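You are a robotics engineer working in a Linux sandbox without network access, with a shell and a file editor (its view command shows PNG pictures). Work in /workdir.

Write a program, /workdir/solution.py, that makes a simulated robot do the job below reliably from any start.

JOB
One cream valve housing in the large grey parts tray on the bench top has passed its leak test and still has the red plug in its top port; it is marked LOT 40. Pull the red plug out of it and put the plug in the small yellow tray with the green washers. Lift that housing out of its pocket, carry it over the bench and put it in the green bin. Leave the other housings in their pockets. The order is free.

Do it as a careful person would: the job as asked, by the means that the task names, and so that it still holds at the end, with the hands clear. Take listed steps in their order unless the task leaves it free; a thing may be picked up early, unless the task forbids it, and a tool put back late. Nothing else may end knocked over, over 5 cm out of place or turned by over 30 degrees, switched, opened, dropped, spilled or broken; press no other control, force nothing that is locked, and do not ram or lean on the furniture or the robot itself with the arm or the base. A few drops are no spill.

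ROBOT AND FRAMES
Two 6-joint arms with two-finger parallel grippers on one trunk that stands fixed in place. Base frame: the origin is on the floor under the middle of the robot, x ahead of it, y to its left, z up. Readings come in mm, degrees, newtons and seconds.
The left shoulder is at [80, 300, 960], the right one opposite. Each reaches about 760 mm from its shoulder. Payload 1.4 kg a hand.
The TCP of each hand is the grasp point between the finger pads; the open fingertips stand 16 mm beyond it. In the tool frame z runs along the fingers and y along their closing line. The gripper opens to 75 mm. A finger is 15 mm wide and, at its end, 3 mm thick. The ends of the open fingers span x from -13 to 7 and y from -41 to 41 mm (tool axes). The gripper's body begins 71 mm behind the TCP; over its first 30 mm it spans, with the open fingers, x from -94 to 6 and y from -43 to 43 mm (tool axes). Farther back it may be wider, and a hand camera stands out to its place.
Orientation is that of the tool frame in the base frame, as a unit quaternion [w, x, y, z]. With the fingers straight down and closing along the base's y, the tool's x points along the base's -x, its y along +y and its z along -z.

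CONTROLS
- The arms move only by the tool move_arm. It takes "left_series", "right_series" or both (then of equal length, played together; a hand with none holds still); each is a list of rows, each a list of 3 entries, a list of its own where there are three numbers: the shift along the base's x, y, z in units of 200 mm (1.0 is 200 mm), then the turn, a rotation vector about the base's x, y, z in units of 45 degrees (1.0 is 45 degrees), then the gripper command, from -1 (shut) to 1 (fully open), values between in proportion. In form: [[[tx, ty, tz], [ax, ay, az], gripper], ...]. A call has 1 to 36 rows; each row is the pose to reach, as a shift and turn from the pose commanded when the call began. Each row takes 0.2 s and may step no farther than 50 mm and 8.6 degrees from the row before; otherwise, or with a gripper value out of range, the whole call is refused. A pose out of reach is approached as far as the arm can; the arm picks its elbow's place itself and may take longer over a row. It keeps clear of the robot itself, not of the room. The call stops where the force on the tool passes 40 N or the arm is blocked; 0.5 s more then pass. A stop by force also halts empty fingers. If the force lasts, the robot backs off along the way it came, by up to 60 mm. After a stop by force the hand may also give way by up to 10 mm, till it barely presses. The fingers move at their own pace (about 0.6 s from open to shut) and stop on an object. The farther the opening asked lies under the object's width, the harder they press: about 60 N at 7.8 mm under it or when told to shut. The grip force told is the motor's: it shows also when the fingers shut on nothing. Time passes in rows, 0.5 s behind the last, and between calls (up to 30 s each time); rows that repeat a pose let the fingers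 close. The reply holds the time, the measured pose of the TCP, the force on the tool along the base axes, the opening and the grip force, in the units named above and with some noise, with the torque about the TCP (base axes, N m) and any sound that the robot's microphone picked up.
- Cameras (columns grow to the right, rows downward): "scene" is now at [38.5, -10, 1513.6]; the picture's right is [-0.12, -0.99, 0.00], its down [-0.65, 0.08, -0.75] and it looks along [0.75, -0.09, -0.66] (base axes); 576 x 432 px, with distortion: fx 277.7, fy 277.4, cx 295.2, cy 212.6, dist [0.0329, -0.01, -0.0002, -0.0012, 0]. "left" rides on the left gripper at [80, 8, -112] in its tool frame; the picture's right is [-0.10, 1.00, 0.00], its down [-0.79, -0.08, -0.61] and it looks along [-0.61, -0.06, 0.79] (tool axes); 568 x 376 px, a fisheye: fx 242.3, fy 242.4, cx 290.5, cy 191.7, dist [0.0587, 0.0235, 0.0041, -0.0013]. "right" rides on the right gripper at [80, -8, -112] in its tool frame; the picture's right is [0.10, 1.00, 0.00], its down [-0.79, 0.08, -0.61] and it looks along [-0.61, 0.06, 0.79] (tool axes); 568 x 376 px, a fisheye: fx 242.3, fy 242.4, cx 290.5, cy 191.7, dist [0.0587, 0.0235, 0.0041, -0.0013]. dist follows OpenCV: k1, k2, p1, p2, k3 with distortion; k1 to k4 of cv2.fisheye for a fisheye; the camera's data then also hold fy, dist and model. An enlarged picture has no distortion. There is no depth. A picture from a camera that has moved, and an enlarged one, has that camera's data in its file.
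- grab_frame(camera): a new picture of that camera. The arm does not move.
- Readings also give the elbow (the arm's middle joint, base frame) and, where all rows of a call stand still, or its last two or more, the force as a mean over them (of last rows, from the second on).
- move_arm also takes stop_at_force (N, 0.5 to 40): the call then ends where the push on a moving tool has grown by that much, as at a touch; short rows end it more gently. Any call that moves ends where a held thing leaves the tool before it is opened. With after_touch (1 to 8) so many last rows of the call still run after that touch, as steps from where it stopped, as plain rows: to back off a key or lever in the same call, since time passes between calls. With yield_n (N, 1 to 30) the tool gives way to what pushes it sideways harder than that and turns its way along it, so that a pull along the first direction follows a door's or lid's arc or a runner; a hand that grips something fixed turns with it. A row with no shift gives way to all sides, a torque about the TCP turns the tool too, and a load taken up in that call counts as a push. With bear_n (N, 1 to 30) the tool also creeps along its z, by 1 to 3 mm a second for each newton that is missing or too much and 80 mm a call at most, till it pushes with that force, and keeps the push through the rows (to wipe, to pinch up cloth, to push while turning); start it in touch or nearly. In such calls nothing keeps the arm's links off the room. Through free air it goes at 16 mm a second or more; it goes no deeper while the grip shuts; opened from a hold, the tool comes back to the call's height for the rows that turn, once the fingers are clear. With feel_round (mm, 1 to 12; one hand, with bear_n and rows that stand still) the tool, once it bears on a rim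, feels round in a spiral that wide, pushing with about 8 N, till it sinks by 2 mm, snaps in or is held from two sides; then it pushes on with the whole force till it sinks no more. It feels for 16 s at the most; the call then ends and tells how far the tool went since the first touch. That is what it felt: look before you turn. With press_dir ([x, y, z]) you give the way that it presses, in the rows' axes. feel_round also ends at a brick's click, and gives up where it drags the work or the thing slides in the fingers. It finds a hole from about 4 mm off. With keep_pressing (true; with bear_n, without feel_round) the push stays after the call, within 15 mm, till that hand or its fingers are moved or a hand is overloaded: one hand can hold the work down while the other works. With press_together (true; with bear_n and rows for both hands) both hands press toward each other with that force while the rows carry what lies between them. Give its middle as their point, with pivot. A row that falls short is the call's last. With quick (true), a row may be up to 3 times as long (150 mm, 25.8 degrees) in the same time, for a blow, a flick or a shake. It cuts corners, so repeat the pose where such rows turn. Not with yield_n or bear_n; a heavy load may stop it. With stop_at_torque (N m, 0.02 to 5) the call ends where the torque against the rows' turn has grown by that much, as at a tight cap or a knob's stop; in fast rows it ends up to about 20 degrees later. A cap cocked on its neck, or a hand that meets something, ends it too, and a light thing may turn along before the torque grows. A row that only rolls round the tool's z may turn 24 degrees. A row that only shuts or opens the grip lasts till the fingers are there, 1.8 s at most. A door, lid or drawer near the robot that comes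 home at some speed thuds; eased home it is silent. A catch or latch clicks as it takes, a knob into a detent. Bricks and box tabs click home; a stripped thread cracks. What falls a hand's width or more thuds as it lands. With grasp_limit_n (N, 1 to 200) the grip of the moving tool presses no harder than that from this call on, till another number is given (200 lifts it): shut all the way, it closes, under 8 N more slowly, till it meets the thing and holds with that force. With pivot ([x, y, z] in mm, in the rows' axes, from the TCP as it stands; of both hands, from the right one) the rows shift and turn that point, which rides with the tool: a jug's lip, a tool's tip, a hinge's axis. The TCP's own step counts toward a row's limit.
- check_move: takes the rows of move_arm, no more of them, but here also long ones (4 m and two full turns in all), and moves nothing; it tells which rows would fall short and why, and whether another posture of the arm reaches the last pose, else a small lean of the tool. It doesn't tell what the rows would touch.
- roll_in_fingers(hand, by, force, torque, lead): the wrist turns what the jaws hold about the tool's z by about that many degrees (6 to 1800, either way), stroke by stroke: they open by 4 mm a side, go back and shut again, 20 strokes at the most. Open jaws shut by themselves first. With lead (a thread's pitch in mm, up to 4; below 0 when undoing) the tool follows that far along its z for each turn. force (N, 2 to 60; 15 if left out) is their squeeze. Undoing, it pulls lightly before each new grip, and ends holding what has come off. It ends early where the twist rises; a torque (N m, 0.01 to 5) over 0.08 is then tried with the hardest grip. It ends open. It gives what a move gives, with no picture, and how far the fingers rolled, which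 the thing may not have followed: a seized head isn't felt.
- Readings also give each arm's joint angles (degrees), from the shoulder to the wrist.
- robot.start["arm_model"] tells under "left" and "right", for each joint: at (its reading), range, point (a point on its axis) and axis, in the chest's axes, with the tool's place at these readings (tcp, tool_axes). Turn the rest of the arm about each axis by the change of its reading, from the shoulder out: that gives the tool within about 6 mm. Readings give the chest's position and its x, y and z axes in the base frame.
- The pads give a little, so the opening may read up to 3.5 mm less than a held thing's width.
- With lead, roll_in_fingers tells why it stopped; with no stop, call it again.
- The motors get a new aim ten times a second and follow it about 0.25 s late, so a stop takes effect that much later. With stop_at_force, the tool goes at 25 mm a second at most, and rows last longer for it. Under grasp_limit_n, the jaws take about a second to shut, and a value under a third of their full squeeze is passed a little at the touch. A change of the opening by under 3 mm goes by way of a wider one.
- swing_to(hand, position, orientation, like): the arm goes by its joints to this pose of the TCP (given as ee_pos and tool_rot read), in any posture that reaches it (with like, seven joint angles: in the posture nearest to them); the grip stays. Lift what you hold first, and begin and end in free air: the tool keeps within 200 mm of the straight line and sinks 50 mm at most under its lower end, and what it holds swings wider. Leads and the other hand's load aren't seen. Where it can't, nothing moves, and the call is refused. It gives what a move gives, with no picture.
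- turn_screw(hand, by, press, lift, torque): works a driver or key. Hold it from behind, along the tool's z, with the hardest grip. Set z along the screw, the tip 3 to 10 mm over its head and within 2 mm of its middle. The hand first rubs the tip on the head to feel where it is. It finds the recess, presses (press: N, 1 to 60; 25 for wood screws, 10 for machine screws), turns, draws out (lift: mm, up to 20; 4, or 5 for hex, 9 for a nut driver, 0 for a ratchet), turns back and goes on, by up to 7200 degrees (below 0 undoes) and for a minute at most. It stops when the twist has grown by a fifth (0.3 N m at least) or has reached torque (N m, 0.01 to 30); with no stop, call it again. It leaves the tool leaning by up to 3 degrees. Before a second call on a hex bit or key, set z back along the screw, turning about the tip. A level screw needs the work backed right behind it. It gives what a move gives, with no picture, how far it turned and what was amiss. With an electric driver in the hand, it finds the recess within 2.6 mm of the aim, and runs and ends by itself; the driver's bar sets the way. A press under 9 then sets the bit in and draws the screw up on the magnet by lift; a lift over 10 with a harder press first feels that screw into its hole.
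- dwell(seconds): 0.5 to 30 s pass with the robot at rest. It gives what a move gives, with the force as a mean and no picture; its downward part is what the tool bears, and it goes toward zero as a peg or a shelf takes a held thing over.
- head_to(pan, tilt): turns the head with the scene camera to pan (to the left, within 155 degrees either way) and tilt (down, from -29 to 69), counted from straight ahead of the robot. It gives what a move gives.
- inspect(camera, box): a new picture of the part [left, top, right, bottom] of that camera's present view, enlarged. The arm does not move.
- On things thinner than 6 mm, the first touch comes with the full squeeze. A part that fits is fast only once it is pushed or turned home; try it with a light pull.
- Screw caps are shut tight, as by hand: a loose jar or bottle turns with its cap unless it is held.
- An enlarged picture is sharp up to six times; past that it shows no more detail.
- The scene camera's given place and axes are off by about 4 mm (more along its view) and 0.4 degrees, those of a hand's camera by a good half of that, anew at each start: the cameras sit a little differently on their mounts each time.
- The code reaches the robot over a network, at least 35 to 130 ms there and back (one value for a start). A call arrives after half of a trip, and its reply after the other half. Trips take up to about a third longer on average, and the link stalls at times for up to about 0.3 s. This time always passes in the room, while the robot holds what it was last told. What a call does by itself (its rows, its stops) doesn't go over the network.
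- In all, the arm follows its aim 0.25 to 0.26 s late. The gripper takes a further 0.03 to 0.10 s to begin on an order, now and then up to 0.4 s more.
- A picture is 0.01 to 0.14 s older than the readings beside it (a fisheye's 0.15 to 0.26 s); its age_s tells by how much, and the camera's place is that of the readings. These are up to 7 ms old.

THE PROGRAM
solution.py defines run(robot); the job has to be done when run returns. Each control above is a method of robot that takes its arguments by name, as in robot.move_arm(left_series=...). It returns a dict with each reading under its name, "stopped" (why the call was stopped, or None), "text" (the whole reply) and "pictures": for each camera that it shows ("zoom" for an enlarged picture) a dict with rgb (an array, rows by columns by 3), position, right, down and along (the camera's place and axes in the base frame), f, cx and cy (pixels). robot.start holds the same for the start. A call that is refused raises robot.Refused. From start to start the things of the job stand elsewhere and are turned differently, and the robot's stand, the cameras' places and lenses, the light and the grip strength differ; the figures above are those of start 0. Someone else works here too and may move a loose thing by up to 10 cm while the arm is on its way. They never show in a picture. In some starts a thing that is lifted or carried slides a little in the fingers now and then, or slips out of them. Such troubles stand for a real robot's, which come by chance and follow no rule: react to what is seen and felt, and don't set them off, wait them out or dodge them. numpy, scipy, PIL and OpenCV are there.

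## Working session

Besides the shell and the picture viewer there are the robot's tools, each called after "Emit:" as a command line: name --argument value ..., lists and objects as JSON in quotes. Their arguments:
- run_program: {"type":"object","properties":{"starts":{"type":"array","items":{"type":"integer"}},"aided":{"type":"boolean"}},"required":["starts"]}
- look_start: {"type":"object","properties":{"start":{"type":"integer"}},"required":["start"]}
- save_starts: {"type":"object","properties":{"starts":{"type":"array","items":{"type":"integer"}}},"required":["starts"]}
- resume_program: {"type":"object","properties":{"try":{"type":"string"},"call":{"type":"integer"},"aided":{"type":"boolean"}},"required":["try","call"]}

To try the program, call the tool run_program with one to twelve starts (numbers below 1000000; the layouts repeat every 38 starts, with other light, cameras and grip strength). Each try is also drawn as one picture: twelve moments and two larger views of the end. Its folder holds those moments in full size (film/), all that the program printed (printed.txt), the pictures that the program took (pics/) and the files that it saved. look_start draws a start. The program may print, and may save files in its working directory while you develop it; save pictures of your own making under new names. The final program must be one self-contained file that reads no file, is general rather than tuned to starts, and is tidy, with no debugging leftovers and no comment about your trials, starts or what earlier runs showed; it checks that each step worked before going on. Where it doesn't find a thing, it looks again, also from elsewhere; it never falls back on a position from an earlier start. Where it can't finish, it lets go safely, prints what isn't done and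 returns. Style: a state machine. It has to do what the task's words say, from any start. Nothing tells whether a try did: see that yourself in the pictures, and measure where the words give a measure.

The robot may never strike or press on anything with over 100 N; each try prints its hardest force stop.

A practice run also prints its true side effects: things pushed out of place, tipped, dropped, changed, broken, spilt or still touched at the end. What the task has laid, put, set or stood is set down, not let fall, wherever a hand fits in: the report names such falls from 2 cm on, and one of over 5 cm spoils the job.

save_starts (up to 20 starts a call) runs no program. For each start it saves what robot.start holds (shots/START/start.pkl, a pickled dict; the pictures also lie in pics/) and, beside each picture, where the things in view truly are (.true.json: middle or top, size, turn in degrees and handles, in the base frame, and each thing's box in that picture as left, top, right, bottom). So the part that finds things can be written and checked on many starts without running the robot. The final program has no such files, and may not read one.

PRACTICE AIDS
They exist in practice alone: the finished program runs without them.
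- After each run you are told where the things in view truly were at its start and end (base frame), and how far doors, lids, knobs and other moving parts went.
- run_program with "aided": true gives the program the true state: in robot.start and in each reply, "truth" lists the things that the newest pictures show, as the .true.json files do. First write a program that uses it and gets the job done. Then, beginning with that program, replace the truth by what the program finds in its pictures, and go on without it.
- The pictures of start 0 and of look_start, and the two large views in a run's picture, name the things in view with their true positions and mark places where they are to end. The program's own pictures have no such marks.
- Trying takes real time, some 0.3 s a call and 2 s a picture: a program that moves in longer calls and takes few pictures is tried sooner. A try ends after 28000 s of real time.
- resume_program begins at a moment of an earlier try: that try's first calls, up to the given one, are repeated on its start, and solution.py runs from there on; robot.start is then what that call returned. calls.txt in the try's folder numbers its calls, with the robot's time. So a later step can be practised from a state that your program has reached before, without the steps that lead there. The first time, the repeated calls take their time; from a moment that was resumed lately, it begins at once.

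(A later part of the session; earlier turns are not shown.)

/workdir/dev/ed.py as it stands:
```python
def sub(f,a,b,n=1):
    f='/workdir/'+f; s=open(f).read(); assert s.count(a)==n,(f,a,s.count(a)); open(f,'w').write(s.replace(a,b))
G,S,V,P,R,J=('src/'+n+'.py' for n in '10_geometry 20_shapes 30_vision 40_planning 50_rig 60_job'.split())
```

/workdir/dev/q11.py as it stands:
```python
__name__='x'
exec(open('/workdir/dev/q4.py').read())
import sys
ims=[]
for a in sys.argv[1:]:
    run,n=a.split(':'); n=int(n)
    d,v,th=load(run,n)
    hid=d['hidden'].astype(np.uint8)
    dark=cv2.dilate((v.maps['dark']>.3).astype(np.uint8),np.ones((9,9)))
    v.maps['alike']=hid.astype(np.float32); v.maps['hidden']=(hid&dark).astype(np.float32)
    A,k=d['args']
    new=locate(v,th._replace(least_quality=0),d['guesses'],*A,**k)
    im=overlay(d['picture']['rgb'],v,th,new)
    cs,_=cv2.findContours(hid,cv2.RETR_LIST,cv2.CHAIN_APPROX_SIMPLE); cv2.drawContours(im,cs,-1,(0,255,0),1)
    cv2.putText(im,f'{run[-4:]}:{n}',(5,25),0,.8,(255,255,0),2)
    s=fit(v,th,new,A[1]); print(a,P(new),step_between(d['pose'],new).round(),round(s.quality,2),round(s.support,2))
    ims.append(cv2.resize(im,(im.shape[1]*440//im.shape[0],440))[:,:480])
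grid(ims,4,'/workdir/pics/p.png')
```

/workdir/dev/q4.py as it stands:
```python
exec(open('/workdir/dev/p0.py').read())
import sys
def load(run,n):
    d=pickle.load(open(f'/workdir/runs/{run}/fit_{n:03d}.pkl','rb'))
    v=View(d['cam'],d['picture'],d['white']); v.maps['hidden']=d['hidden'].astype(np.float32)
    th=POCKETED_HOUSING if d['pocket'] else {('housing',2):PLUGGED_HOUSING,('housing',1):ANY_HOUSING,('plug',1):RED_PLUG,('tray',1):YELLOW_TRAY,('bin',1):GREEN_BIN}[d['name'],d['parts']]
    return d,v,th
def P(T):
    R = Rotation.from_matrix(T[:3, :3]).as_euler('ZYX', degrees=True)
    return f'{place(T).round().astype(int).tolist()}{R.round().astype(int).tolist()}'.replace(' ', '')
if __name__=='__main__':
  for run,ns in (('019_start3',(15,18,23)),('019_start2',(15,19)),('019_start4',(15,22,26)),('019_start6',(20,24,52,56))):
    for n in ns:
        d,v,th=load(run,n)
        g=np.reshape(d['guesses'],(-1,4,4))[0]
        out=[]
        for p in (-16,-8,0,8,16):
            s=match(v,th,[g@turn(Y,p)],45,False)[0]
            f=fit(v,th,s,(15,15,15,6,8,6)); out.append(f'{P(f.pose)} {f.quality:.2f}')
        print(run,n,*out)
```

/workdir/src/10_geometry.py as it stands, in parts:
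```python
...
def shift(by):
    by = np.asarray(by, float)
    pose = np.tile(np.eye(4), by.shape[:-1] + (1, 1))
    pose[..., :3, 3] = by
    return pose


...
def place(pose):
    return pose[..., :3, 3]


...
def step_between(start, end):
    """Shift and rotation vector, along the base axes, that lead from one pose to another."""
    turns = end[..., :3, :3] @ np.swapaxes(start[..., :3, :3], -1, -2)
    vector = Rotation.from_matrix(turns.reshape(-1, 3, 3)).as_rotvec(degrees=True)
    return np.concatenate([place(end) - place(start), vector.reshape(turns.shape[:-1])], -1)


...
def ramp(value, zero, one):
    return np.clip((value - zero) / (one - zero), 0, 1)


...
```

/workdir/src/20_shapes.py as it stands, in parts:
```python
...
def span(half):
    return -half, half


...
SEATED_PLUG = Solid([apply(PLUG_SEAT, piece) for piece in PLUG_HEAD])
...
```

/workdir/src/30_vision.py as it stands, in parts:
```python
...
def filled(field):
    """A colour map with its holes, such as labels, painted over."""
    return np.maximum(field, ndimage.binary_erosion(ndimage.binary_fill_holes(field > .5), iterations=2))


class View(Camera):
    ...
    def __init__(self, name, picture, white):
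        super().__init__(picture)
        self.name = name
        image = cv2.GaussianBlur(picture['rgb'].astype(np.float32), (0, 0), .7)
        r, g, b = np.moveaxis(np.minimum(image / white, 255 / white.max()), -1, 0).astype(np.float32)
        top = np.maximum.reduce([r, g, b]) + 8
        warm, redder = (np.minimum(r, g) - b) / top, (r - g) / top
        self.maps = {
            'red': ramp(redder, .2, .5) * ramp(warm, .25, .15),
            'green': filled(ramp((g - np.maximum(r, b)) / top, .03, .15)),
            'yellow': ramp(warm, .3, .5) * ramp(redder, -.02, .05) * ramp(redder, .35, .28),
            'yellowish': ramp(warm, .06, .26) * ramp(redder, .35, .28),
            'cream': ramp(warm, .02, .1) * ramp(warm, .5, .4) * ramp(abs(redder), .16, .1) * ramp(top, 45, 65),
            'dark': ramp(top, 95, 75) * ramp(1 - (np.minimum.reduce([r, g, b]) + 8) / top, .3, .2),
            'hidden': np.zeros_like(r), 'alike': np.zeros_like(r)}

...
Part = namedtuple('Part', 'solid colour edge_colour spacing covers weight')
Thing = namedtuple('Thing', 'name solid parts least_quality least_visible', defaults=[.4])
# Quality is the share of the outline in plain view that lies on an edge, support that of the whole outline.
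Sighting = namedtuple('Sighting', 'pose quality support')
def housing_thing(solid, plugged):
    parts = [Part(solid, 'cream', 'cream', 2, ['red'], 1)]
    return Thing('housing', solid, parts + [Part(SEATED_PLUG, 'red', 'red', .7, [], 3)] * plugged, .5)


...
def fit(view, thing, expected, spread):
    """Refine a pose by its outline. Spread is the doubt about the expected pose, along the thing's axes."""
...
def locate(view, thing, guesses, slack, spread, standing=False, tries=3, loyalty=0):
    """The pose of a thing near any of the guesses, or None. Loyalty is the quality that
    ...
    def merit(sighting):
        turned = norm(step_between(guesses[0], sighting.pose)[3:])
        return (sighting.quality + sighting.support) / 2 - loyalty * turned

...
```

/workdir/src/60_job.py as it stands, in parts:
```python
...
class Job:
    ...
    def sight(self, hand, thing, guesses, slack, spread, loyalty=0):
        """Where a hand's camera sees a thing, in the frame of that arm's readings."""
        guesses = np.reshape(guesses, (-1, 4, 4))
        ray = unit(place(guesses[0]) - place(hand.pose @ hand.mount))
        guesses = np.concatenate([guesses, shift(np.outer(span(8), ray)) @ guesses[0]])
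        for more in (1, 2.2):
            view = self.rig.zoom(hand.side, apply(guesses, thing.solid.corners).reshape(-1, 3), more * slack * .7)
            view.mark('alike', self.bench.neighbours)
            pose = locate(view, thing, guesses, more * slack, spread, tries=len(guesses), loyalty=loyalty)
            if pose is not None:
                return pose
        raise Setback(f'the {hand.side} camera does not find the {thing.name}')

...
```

View /workdir/pics/p.png

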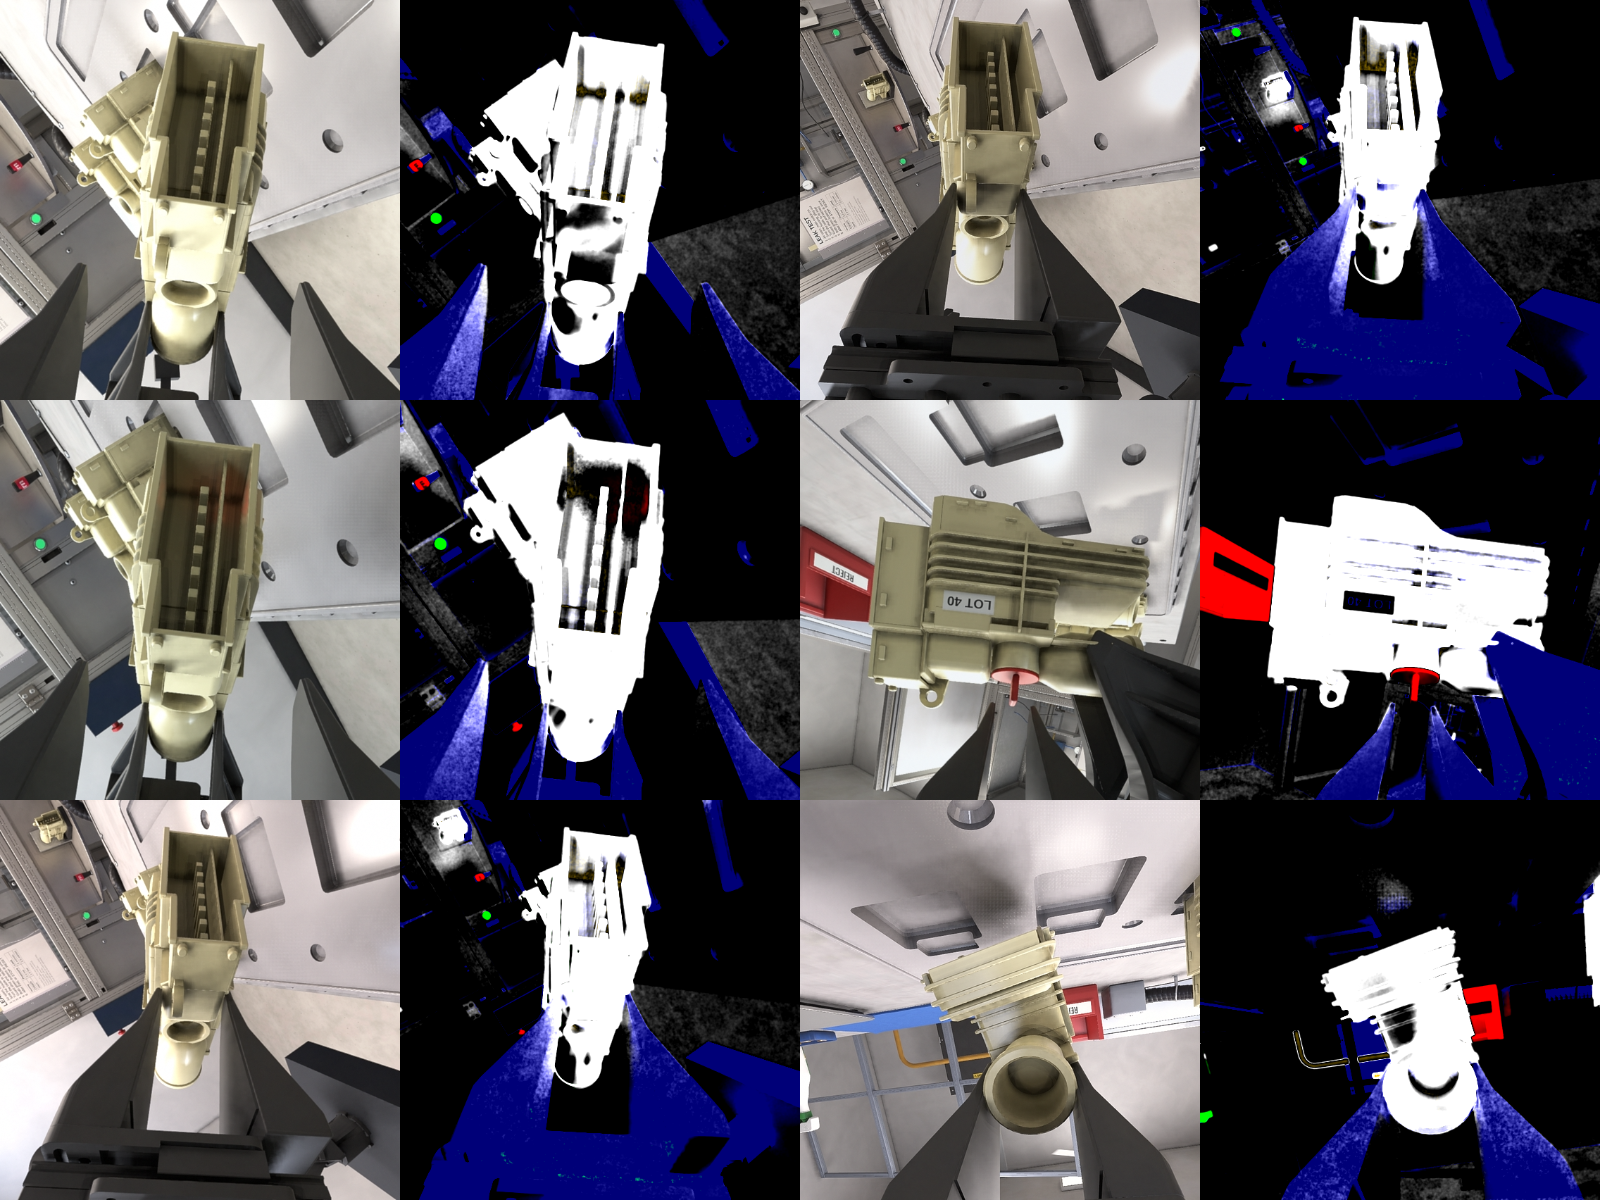

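```bash
cd /workdir; python3 - <<'E'
exec(open('/workdir/dev/ed.py').read())
sub(V, """            'cream': ramp(warm, .02, .1) * ramp(warm, .5, .4) * ramp(abs(redder), .16, .1) * ramp(top, 45, 65),
""", """            'cream': filled(ramp(warm, .02, .1) * ramp(warm, .5, .4) * ramp(abs(redder), .16, .1) * ramp(top, 45, 65)),
""")
sub(V, "such as labels, painted over", "such as labels, creases and highlights, painted over")
E
cat > dev/q10.py <<'E'
__name__='x'
exec(open('/workdir/dev/q4.py').read())
import glob,os,re
def one(f):
    run,n=f.split('/')[-2],int(f[-7:-4])
    d,v,th=load(run,n)
    if d['name']!='housing': return
    hid=d['hidden'].astype(np.uint8)
    if d['cam']!='scene':
        dark=cv2.dilate((v.maps['dark']>.3).astype(np.uint8),np.ones((9,9)))
        v.maps['alike']=hid.astype(np.float32); v.maps['hidden']=(hid&dark).astype(np.float32)
    a,k=d['args']
    new=locate(v,th._replace(least_quality=0),d['guesses'],*a,**k)
    if new is None: return
    q=fit(v,th,new,a[1]); g=np.reshape(d['guesses'],(-1,4,4))[0]
    return run,n,d['cam'],step_between(d['pose'],new),step_between(g,d['pose']),step_between(g,new),d['q'],q.quality,new,k.get('loyalty',0)
fs=sorted(glob.glob('/workdir/runs/029*/fit_*.pkl')+glob.glob('/workdir/runs/030*/fit_*.pkl'))
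k=int(sys.argv[1]); pickle.dump([r for r in map(one,fs[k::2]) if r],open(f'/tmp/q10_{k}.pkl','wb'))
E
(python3 dev/q10.py 0 & python3 dev/q10.py 1; wait); cat > dev/q10b.py <<'E'
import pickle,numpy as np
R=sorted(pickle.load(open('/tmp/q10_0.pkl','rb'))+pickle.load(open('/tmp/q10_1.pkl','rb')),key=lambda r:r[:2]); n=np.linalg.norm
print(len(R))
for cam,loy in (('left',.011),('right',.011),('left',.004),('right',.004),('scene',0)):
    S=[r for r in R if r[2]==cam and r[9]==loy]
    print(cam,loy,len(S),'move from guess old/new',*[np.percentile([n(r[i][:3]) for r in S],[50,90,100]).round(1) for i in (4,5)],'q',*[np.percentile([r[i] for r in S],[0,10,50]).round(2) for i in (6,7)])
for r in R:
    if (n(r[3][:3])>7 or n(r[3][3:])>8) and r[6]>.45: print(f'{r[0]}:{r[1]}',r[2],r[9],'old',r[4].round().astype(int).tolist(),'new',r[5].round().astype(int).tolist(),round(r[6],2),round(r[7],2))
E
python3 dev/q10b.py
```

```text
361
left 0.011 51 move from guess old/new [1.7 4.9 6.6] [1.8 5.1 6.6] q [0.5  0.72 0.79] [0.43 0.69 0.78]
right 0.011 39 move from guess old/new [ 3.7 18.6 40.4] [ 3.4 20.7 29.5] q [0.51 0.71 0.87] [0.52 0.76 0.87]
left 0.004 46 move from guess old/new [ 6.1 46.4 77.1] [ 6.  48.3 76.9] q [0.32 0.73 0.77] [0.31 0.68 0.75]
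right 0.004 121 move from guess old/new [ 4.8 22.4 66.7] [ 5.  21.6 66.2] q [0.3  0.67 0.91] [0.2  0.66 0.88]
scene 0 87 move from guess old/new [ 19.   99.7 155.4] [ 11.4  73.6 119.1] q [0.03 0.06 0.38] [0.2  0.28 0.39]
030_start1026:101 right 0.004 old [-16, -1, 30, -6, -2, -6] new [-11, -5, 26, -2, -1, -3] 0.94 0.91
030_start1028:46 right 0.004 old [6, 10, -5, -11, 6, -2] new [-1, 0, 0, 0, 0, 0] 0.77 0.68
030_start1028:54 right 0.004 old [8, 9, -8, -11, 6, -3] new [1, -1, -2, 1, 0, -1] 0.73 0.69
030_start1029:99 right 0.004 old [-2, 5, 1, -2, 1, 0] new [9, -12, 1, 2, 1, 3] 0.99 0.93
030_start1029:120 right 0.011 old [0, -3, 4, 0, -1, 2] new [7, -16, 5, 0, 0, 1] 0.69 0.79
030_start1034:102 right 0.004 old [-13, 21, 1, -2, -2, -3] new [-1, 8, -3, 3, -1, 3] 0.95 0.93
030_start1034:117 right 0.011 old [29, -10, -13, -13, -6, -20] new [11, -27, 3, 1, 0, 3] 0.51 0.87
030_start1034:119 right 0.011 old [22, 1, -18, -1, -1, -1] new [14, -20, -2, -1, -2, 1] 0.57 0.69
030_start1034:121 right 0.003 old [0, -3, -3, 2, 2, 3] new [15, -15, -8, -7, -2, 1] 0.6 0.8
030_start1034:124 right 0.011 old [2, -17, -1, -11, 5, -10] new [-5, -26, 0, 0, -1, 3] 0.68 0.89
030_start1036:102 right 0.004 old [-14, 1, 46, 0, -2, 5] new [-14, -7, 48, 4, -8, -2] 0.9 0.87
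030_start1036:105 right 0.004 old [2, 2, 2, 4, -5, -5] new [5, -8, 6, 1, -5, -7] 0.93 0.96
030_start1036:109 right 0.004 old [-13, 0, 1, -4, 0, -3] new [-6, -1, -4, 2, 1, 2] 0.94 0.92
030_start1036:113 right 0.004 old [-7, 14, 1, -3, 0, -3] new [8, -3, -3, 4, 0, 3] 1.0 0.89
030_start1036:147 right 0.004 old [-1, 2, -1, 3, -3, -6] new [2, -7, 1, 1, -5, -7] 0.92 0.88
030_start1036:150 right 0.004 old [-10, -1, 8, -5, -3, -4] new [-3, -7, 3, 0, -2, -1] 0.91 0.92
030_start1036:154 right 0.004 old [-1, 16, -6, 3, 1, 0] new [8, -4, -6, 3, 1, 3] 0.94 0.91
030_start1036:169 right 0.011 old [1, -4, -1, 0, 0, 0] new [6, -14, 0, 0, 0, 1] 0.76 0.81
030_start1037:102 right 0.004 old [0, 4, -2, 3, -1, 0] new [1, -3, 2, 1, -2, -2] 0.91 0.9
030_start1037:116 right 0.011 old [32, -11, -21, -24, -10, -25] new [14, -6, -14, 0, 0, 1] 0.97 0.52
030_start1037:249 scene 0 old [96, -71, 6, -89, 11, 12] new [88, 40, 19, 22, 178, 1] 0.47 0.34
030_start1037:267 left 0 old [7, 0, -2, 11, -1, 8] new [2, 2, 1, 0, -1, 2] 0.48 0.54
030_start1037:290 scene 0 old [-1, 0, 0, 0, 0, 0] new [-3, -1, -1, 0, -10, 12] 0.47 0.89
030_start1037:317 left 0 old [6, 45, 13, -61, -1, -157] new [1, 57, 17, -65, 0, -161] 0.49 0.59
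030_start1037:387 scene 0 old [0, 0, 0, 0, -7, 9] new [-4, -2, -1, 0, -2, 2] 0.49 0.92
030_start1037:446 scene 0 old [36, -143, -49, -13, 94, -23] new [-3, -2, -1, 2, 3, 9] 0.48 0.35
```

```bash
cd /workdir; sed -i 's/^    v.maps\[.alike.\]=hid/    if d["cam"]!="scene": v.maps["alike"]=hid/' dev/q11.py; python3 dev/q11.py 030_start1029:{99,120,123} 030_start1034:{102,106,117,124} 030_start1036:169 030_start1026:109 030_start1037:{290,387,317}
```

```text
030_start1029:99 [452,169,1077][-46,7,60] [ 11. -17.   0.   4.   0.   4.] 0.93 0.52
030_start1029:120 [441,173,1079][-49,2,55] [  7. -13.   1.   0.   1.  -1.] 0.79 0.49
030_start1029:123 [447,-210,1145][178,8,-6] [ 4. -1. -5.  1.  4. -1.] 0.69 0.59
030_start1034:102 [480,203,1083][-53,8,62] [ 11. -13.  -3.   5.   0.   6.] 0.93 0.64
030_start1034:106 [465,221,1085][-62,3,60] [ 0. -1.  0.  0. -0.  0.] 0.94 0.58
030_start1034:117 [472,193,1082][-60,3,54] [-18. -18.  16.  14.   7.  23.] 0.87 0.6
030_start1034:124 [540,-279,1148][-101,14,43] [-7. -9.  1. 11. -6. 13.] 0.89 0.7
030_start1036:169 [449,155,1100][-62,8,44] [  5. -11.   1.  -0.  -0.   0.] 0.81 0.47
030_start1026:109 [468,155,1090][-60,11,44] [-0. -3.  2. -2. -0. -0.] 0.95 0.65
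030_start1037:290 [449,-737,940][-168,10,-133] [ -2.  -1.  -1.   0. -10.  12.] 0.89 0.36
030_start1037:387 [450,-737,940][-166,11,-133] [-4. -2. -1. -0.  5. -6.] 0.92 0.37
030_start1037:317 [354,-491,954][96,-2,179] [-5. 13.  3. -2.  2. -5.] 0.59 0.5
```

View /workdir/pics/p.png

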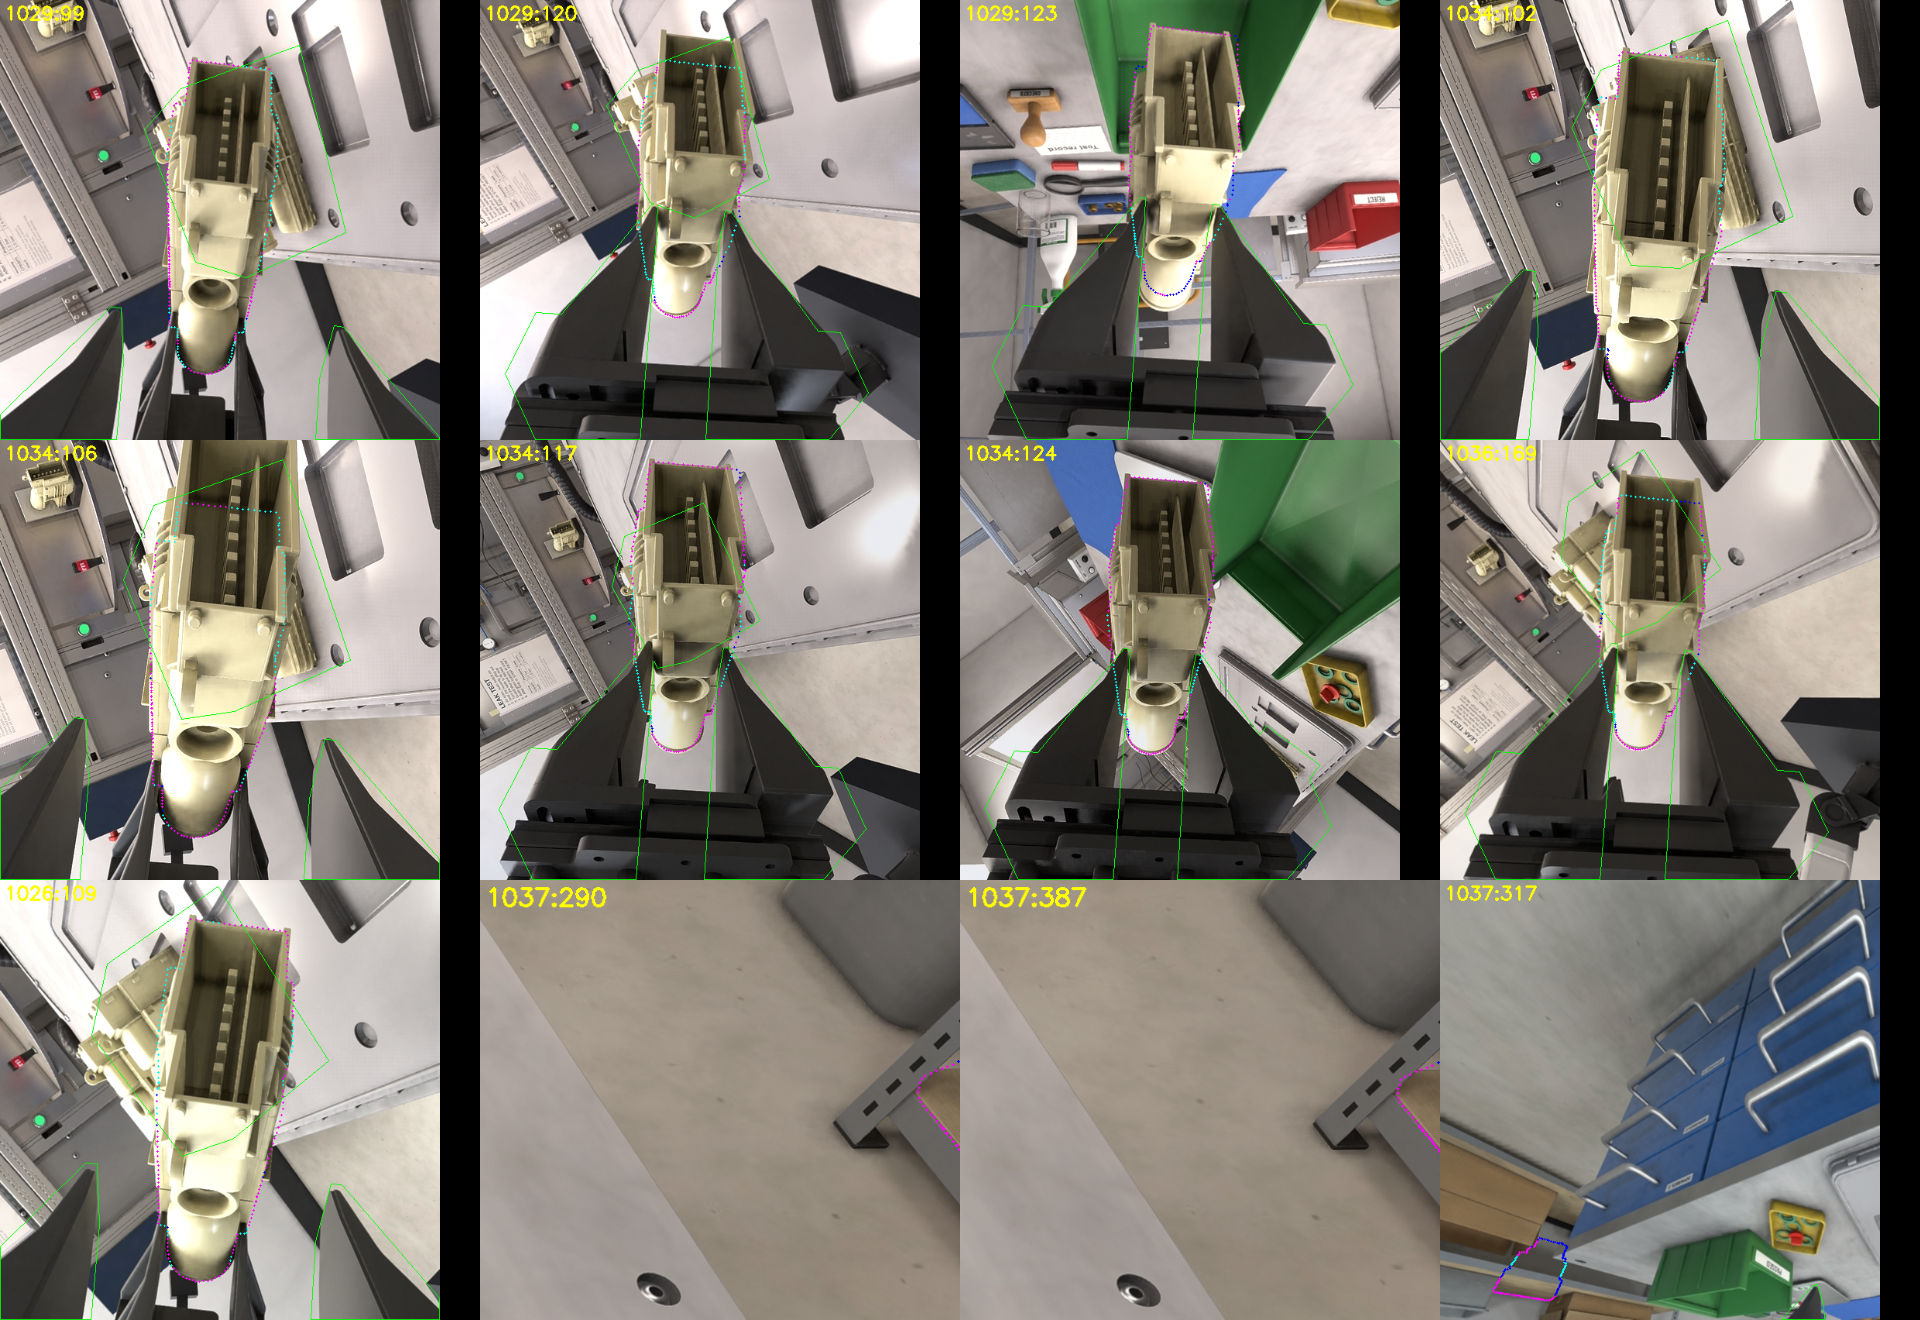

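```bash
cd /workdir; python3 - <<'E'
s=open('/workdir/dev/q10.py').read()
s=s.replace("if d['name']!='housing': return","if d['cam']=='scene' or d['q']<.5: return")
s=s.replace("    a,k=d['args']\n","""    a,k=d['args']
    if k.get('standing') or 'loyalty' not in k: return
    G=np.reshape(d['guesses'],(-1,4,4)); ray=(place(G[-1])-place(G[0]))/8
    d['guesses']=np.concatenate([G,shift(np.outer((-22,22),ray))@G[0]]); k['tries']=len(d['guesses'])
""")
s=s.replace("th._replace(least_quality=0)","th._replace(least_quality=.55)").replace("k.get('loyalty',0)","k.get('loyalty',0),d['name']")
open('/workdir/dev/q10.py','w').write(s)
s=open('/workdir/dev/q10b.py').read()
s=s.replace("for cam,loy in (('left',.011),('right',.011),('left',.004),('right',.004),('scene',0)):","for cam,loy,name in sorted({(r[2],r[9],r[10]) for r in R}):").replace("r[9]==loy]","r[9]==loy and r[10]==name]").replace("print(cam,loy,","print(cam,loy,name,").replace("r[2],r[9],'old'","r[2],r[9],r[10],'old'")
open('/workdir/dev/q10b.py','w').write(s)
E
(python3 dev/q10.py 0 & python3 dev/q10.py 1; wait); python3 dev/q10b.py
```

```text
434
left 0.003 housing 1 move from guess old/new [3.3 3.3 3.3] [3.3 3.3 3.3] q [0.76 0.76 0.76] [0.75 0.75 0.75]
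left 0.004 housing 43 move from guess old/new [ 6.  27.9 77.1] [ 5.9 27.9 76.9] q [0.72 0.74 0.78] [0.6  0.71 0.76]
left 0.011 housing 49 move from guess old/new [1.6 4.8 6.6] [1.8 5.  6.6] q [0.67 0.74 0.79] [0.66 0.71 0.78]
right 0 bin 79 move from guess old/new [ 4.8 16.4 97.8] [ 4.9 16.4 97.5] q [0.59 0.86 0.93] [0.62 0.87 0.95]
right 0 tray 67 move from guess old/new [  3.   17.7 104. ] [  3.2  17.7 110.9] q [0.53 0.96 0.98] [0.55 0.95 0.97]
right 0.003 housing 1 move from guess old/new [4.5 4.5 4.5] [27. 27. 27.] q [0.6 0.6 0.6] [0.94 0.94 0.94]
right 0.004 housing 120 move from guess old/new [ 4.8 22.2 66.7] [ 5.3 21.6 65.7] q [0.61 0.67 0.91] [0.57 0.66 0.89]
right 0.011 housing 39 move from guess old/new [ 3.7 18.6 40.4] [ 3.4 25.4 40.1] q [0.51 0.71 0.87] [0.73 0.78 0.89]
right 0.011 plug 35 move from guess old/new [ 2.1  7.2 17.1] [ 5.4 12.5 25.7] q [0.66 0.81 0.94] [0.67 0.75 0.85]
029_start22:81 right 0.011 plug old [-1, -1, 1, -9, 8, 1] new [-5, -6, 6, 0, 0, 0] 0.93 0.75
029_start23:53 right 0.004 housing old [26, 1, -62, 4, 3, -6] new [17, -2, -63, 0, 8, -2] 0.85 0.87
029_start23:85 right 0.011 plug old [2, 1, 2, 0, 0, 0] new [6, 5, 5, 0, -1, 0] 0.96 0.92
029_start23:93 right 0 tray old [-67, 61, -51, -2, -1, 3] new [-59, 73, -59, -2, -1, 3] 0.53 0.55
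029_start23:102 right 0.011 plug old [0, 0, 0, -4, 11, 1] new [-8, -3, 6, 0, 0, 0] 0.98 0.81
029_start24:87 right 0.011 plug old [2, 1, -1, 0, 0, 0] new [-6, -6, 2, -1, 0, 0] 0.89 0.84
029_start25:78 right 0 tray old [-66, -17, -32, -1, 1, 5] new [-67, 2, -46, -1, 0, 4] 0.9 0.89
029_start25:88 right 0.011 plug old [1, 2, 0, 0, 0, 0] new [-7, 1, 2, 0, 1, 0] 0.93 0.84
030_start1026:66 right 0.011 plug old [-2, 0, 2, -2, 11, 1] new [-11, -1, 5, -1, 0, 0] 0.97 0.79
030_start1026:101 right 0.004 housing old [-16, -1, 30, -6, -2, -6] new [-11, -3, 25, -2, 0, -2] 0.94 0.91
030_start1027:65 right 0.011 plug old [1, 1, 0, -8, 7, 2] new [-6, -8, 4, 0, 0, 0] 0.97 0.82
030_start1028:46 right 0.004 housing old [6, 10, -5, -11, 6, -2] new [-1, 0, 0, 0, 0, 0] 0.77 0.68
030_start1028:54 right 0.004 housing old [8, 9, -8, -11, 6, -3] new [1, -1, -2, 1, 0, -1] 0.73 0.69
030_start1028:70 right 0.011 plug old [-10, -14, 3, 0, 0, 0] new [-15, -20, 6, 0, -1, 0] 0.66 0.67
030_start1028:74 right 0.011 plug old [-2, -7, 0, 0, 0, 0] new [-5, -15, 0, 0, 0, 0] 0.73 0.73
030_start1029:96 right 0.004 housing old [-14, 8, 16, 1, -6, -2] new [-15, 14, 15, 0, -5, 0] 0.9 0.88
030_start1029:99 right 0.004 housing old [-2, 5, 1, -2, 1, 0] new [9, -12, 1, 2, 1, 3] 0.99 0.93
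030_start1029:120 right 0.011 housing old [0, -3, 4, 0, -1, 2] new [15, -20, 3, 2, 2, 4] 0.69 1.0
030_start1033:80 right 0.011 plug old [1, -1, 0, -6, 10, 0] new [-3, -3, 3, 0, 0, 0] 0.99 0.81
030_start1034:102 right 0.004 housing old [-13, 21, 1, -2, -2, -3] new [-1, 8, -3, 3, -1, 3] 0.95 0.93
030_start1034:109 right 0.004 housing old [0, 0, -1, -3, 4, -1] new [9, -20, 0, 0, 3, 3] 0.95 0.92
030_start1034:117 right 0.011 housing old [29, -10, -13, -13, -6, -20] new [11, -27, 3, 1, 0, 4] 0.51 0.9
030_start1034:119 right 0.011 housing old [22, 1, -18, -1, -1, -1] new [11, -27, 2, 1, 0, 5] 0.57 0.89
030_start1034:121 right 0.003 housing old [0, -3, -3, 2, 2, 3] new [12, -24, 1, 2, 1, 8] 0.6 0.94
030_start1034:124 right 0.011 housing old [2, -17, -1, -11, 5, -10] new [-6, -27, 1, -1, -1, 3] 0.68 0.89
030_start1036:102 right 0.004 housing old [-14, 1, 46, 0, -2, 5] new [-14, -7, 48, 4, -8, -2] 0.9 0.87
030_start1036:105 right 0.004 housing old [2, 2, 2, 4, -5, -5] new [5, -8, 6, 1, -5, -7] 0.93 0.96
030_start1036:109 right 0.004 housing old [-13, 0, 1, -4, 0, -3] new [-6, -1, -4, 2, 1, 2] 0.94 0.92
030_start1036:113 right 0.004 housing old [-7, 14, 1, -3, 0, -3] new [8, -3, -3, 4, 0, 3] 1.0 0.89
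030_start1036:147 right 0.004 housing old [-1, 2, -1, 3, -3, -6] new [2, -7, 1, 1, -5, -7] 0.92 0.88
030_start1036:150 right 0.004 housing old [-10, -1, 8, -5, -3, -4] new [-3, -7, 3, 0, -2, -1] 0.91 0.92
030_start1036:154 right 0.004 housing old [-1, 16, -6, 3, 1, 0] new [8, -4, -6, 3, 1, 3] 0.94 0.91
030_start1036:160 right 0.004 housing old [4, -2, -1, -2, 1, 0] new [1, 4, -1, -2, 1, -1] 0.94 0.91
030_start1036:169 right 0.011 housing old [1, -4, -1, 0, 0, 0] new [11, -20, -2, 2, 1, 3] 0.76 0.94
030_start1036:173 right 0.011 housing old [-7, 15, -6, 0, -1, 1] new [-13, 16, 1, -3, -2, -2] 0.71 0.92
030_start1037:57 right 0.011 plug old [1, -1, 0, 0, 0, 0] new [4, 4, 0, -11, 6, -1] 0.85 0.9
030_start1037:102 right 0.004 housing old [0, 4, -2, 3, -1, 0] new [1, -3, 2, 1, -2, -2] 0.91 0.9
030_start1037:210 right 0 bin old [-13, 4, 1, 3, -1, 180] new [-12, 4, 0, 0, 1, 0] 0.99 0.95
```

```bash
cd /workdir; python3 - <<'E'
exec(open('/workdir/dev/ed.py').read())
sub(V, "(sighting.quality + sighting.support) / 2 - loyalty * turned", "sighting.quality + sighting.support / 3 - loyalty * turned")
sub(V, "Thing = namedtuple('Thing', 'name solid parts least_quality least_visible', defaults=[.4])\n",
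       "# Depths are the shifts along the line of sight from which a fit is tried as well.\nThing = namedtuple('Thing', 'name solid parts least_quality least_visible depths', defaults=[.4, span(8)])\n")
sub(V, '''    parts = [Part(solid, 'cream', 'cream', 2, ['red'], 1)]
    return Thing('housing', solid, parts + [Part(SEATED_PLUG, 'red', 'red', .7, [], 3)] * plugged, .5)
''', '''    parts = [Part(solid, 'cream', 'cream', 2, ['red'], 1)] + [Part(SEATED_PLUG, 'red', 'red', .7, [], 3)] * plugged
    return Thing('housing', solid, parts, .5, depths=span(8) + span(22))
''')
sub(J, "shift(np.outer(span(8), ray))", "shift(np.outer(thing.depths, ray))")
s=open('/workdir/dev/q10.py').read()
s=s.replace("    d['guesses']=np.conc","    if d['name']=='housing': d['guesses']=np.conc")
open('/workdir/dev/q10.py','w').write(s)
E
(python3 dev/q10.py 0 & python3 dev/q10.py 1; wait); python3 dev/q10b.py | grep -v "1034\|1036"
```

```text
433
left 0.003 housing 1 move from guess old/new [3.3 3.3 3.3] [3.3 3.3 3.3] q [0.76 0.76 0.76] [0.75 0.75 0.75]
left 0.004 housing 43 move from guess old/new [ 6.  27.9 77.1] [ 5.9 27.9 76.9] q [0.72 0.74 0.78] [0.6  0.71 0.76]
left 0.011 housing 49 move from guess old/new [1.6 4.8 6.6] [1.8 5.  6.6] q [0.67 0.74 0.79] [0.66 0.71 0.78]
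right 0 bin 79 move from guess old/new [ 4.8 16.4 97.8] [ 4.9 16.4 97.5] q [0.59 0.86 0.93] [0.62 0.87 0.95]
right 0 tray 66 move from guess old/new [ 2.9 17.2 75. ] [ 2.9 17.2 80.1] q [0.9  0.96 0.98] [0.9  0.95 0.97]
right 0.003 housing 1 move from guess old/new [4.5 4.5 4.5] [27. 27. 27.] q [0.6 0.6 0.6] [0.94 0.94 0.94]
right 0.004 housing 120 move from guess old/new [ 4.8 22.2 66.7] [ 5.3 21.7 65.7] q [0.61 0.67 0.91] [0.57 0.66 0.89]
right 0.011 housing 39 move from guess old/new [ 3.7 18.6 40.4] [ 3.4 25.4 40.2] q [0.51 0.71 0.87] [0.73 0.78 0.89]
right 0.011 plug 35 move from guess old/new [ 2.1  7.2 17.1] [ 3.4  8.9 15.4] q [0.66 0.81 0.94] [0.68 0.79 0.86]
029_start22:81 right 0.011 plug old [-1, -1, 1, -9, 8, 1] new [-6, -7, 7, 0, 0, 0] 0.93 0.72
029_start23:53 right 0.004 housing old [26, 1, -62, 4, 3, -6] new [17, -2, -63, 0, 8, -2] 0.85 0.87
029_start25:74 right 0.011 plug old [0, -2, 0, 0, 0, 0] new [2, 2, -2, -9, 4, -7] 0.9 0.84
029_start25:78 right 0 tray old [-66, -17, -32, -1, 1, 5] new [-67, 1, -44, -1, 1, 5] 0.9 0.9
030_start1026:101 right 0.004 housing old [-16, -1, 30, -6, -2, -6] new [-11, -3, 25, -2, 0, -2] 0.94 0.91
030_start1027:65 right 0.011 plug old [1, 1, 0, -8, 7, 2] new [-6, -8, 4, 0, 0, 0] 0.97 0.82
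030_start1028:46 right 0.004 housing old [6, 10, -5, -11, 6, -2] new [-1, 0, 0, 0, 0, 0] 0.77 0.68
030_start1028:54 right 0.004 housing old [8, 9, -8, -11, 6, -3] new [1, -1, -2, 1, 0, -1] 0.73 0.69
030_start1028:70 right 0.011 plug old [-10, -14, 3, 0, 0, 0] new [-6, -5, 0, 17, -9, 3] 0.66 0.69
030_start1029:96 right 0.004 housing old [-14, 8, 16, 1, -6, -2] new [-15, 14, 15, 0, -5, 0] 0.9 0.88
030_start1029:120 right 0.011 housing old [0, -3, 4, 0, -1, 2] new [15, -20, 3, 2, 2, 4] 0.69 1.0
030_start1032:72 right 0.011 plug old [-11, 1, 5, 0, 0, 0] new [-2, 0, 1, 3, 11, 3] 0.76 0.91
030_start1033:80 right 0.011 plug old [1, -1, 0, -6, 10, 0] new [-6, -5, 6, 0, 0, 0] 0.99 0.77
030_start1035:61 right 0.011 plug old [0, -4, 0, 0, 0, 0] new [3, 4, 3, -11, 2, 1] 0.86 0.82
```

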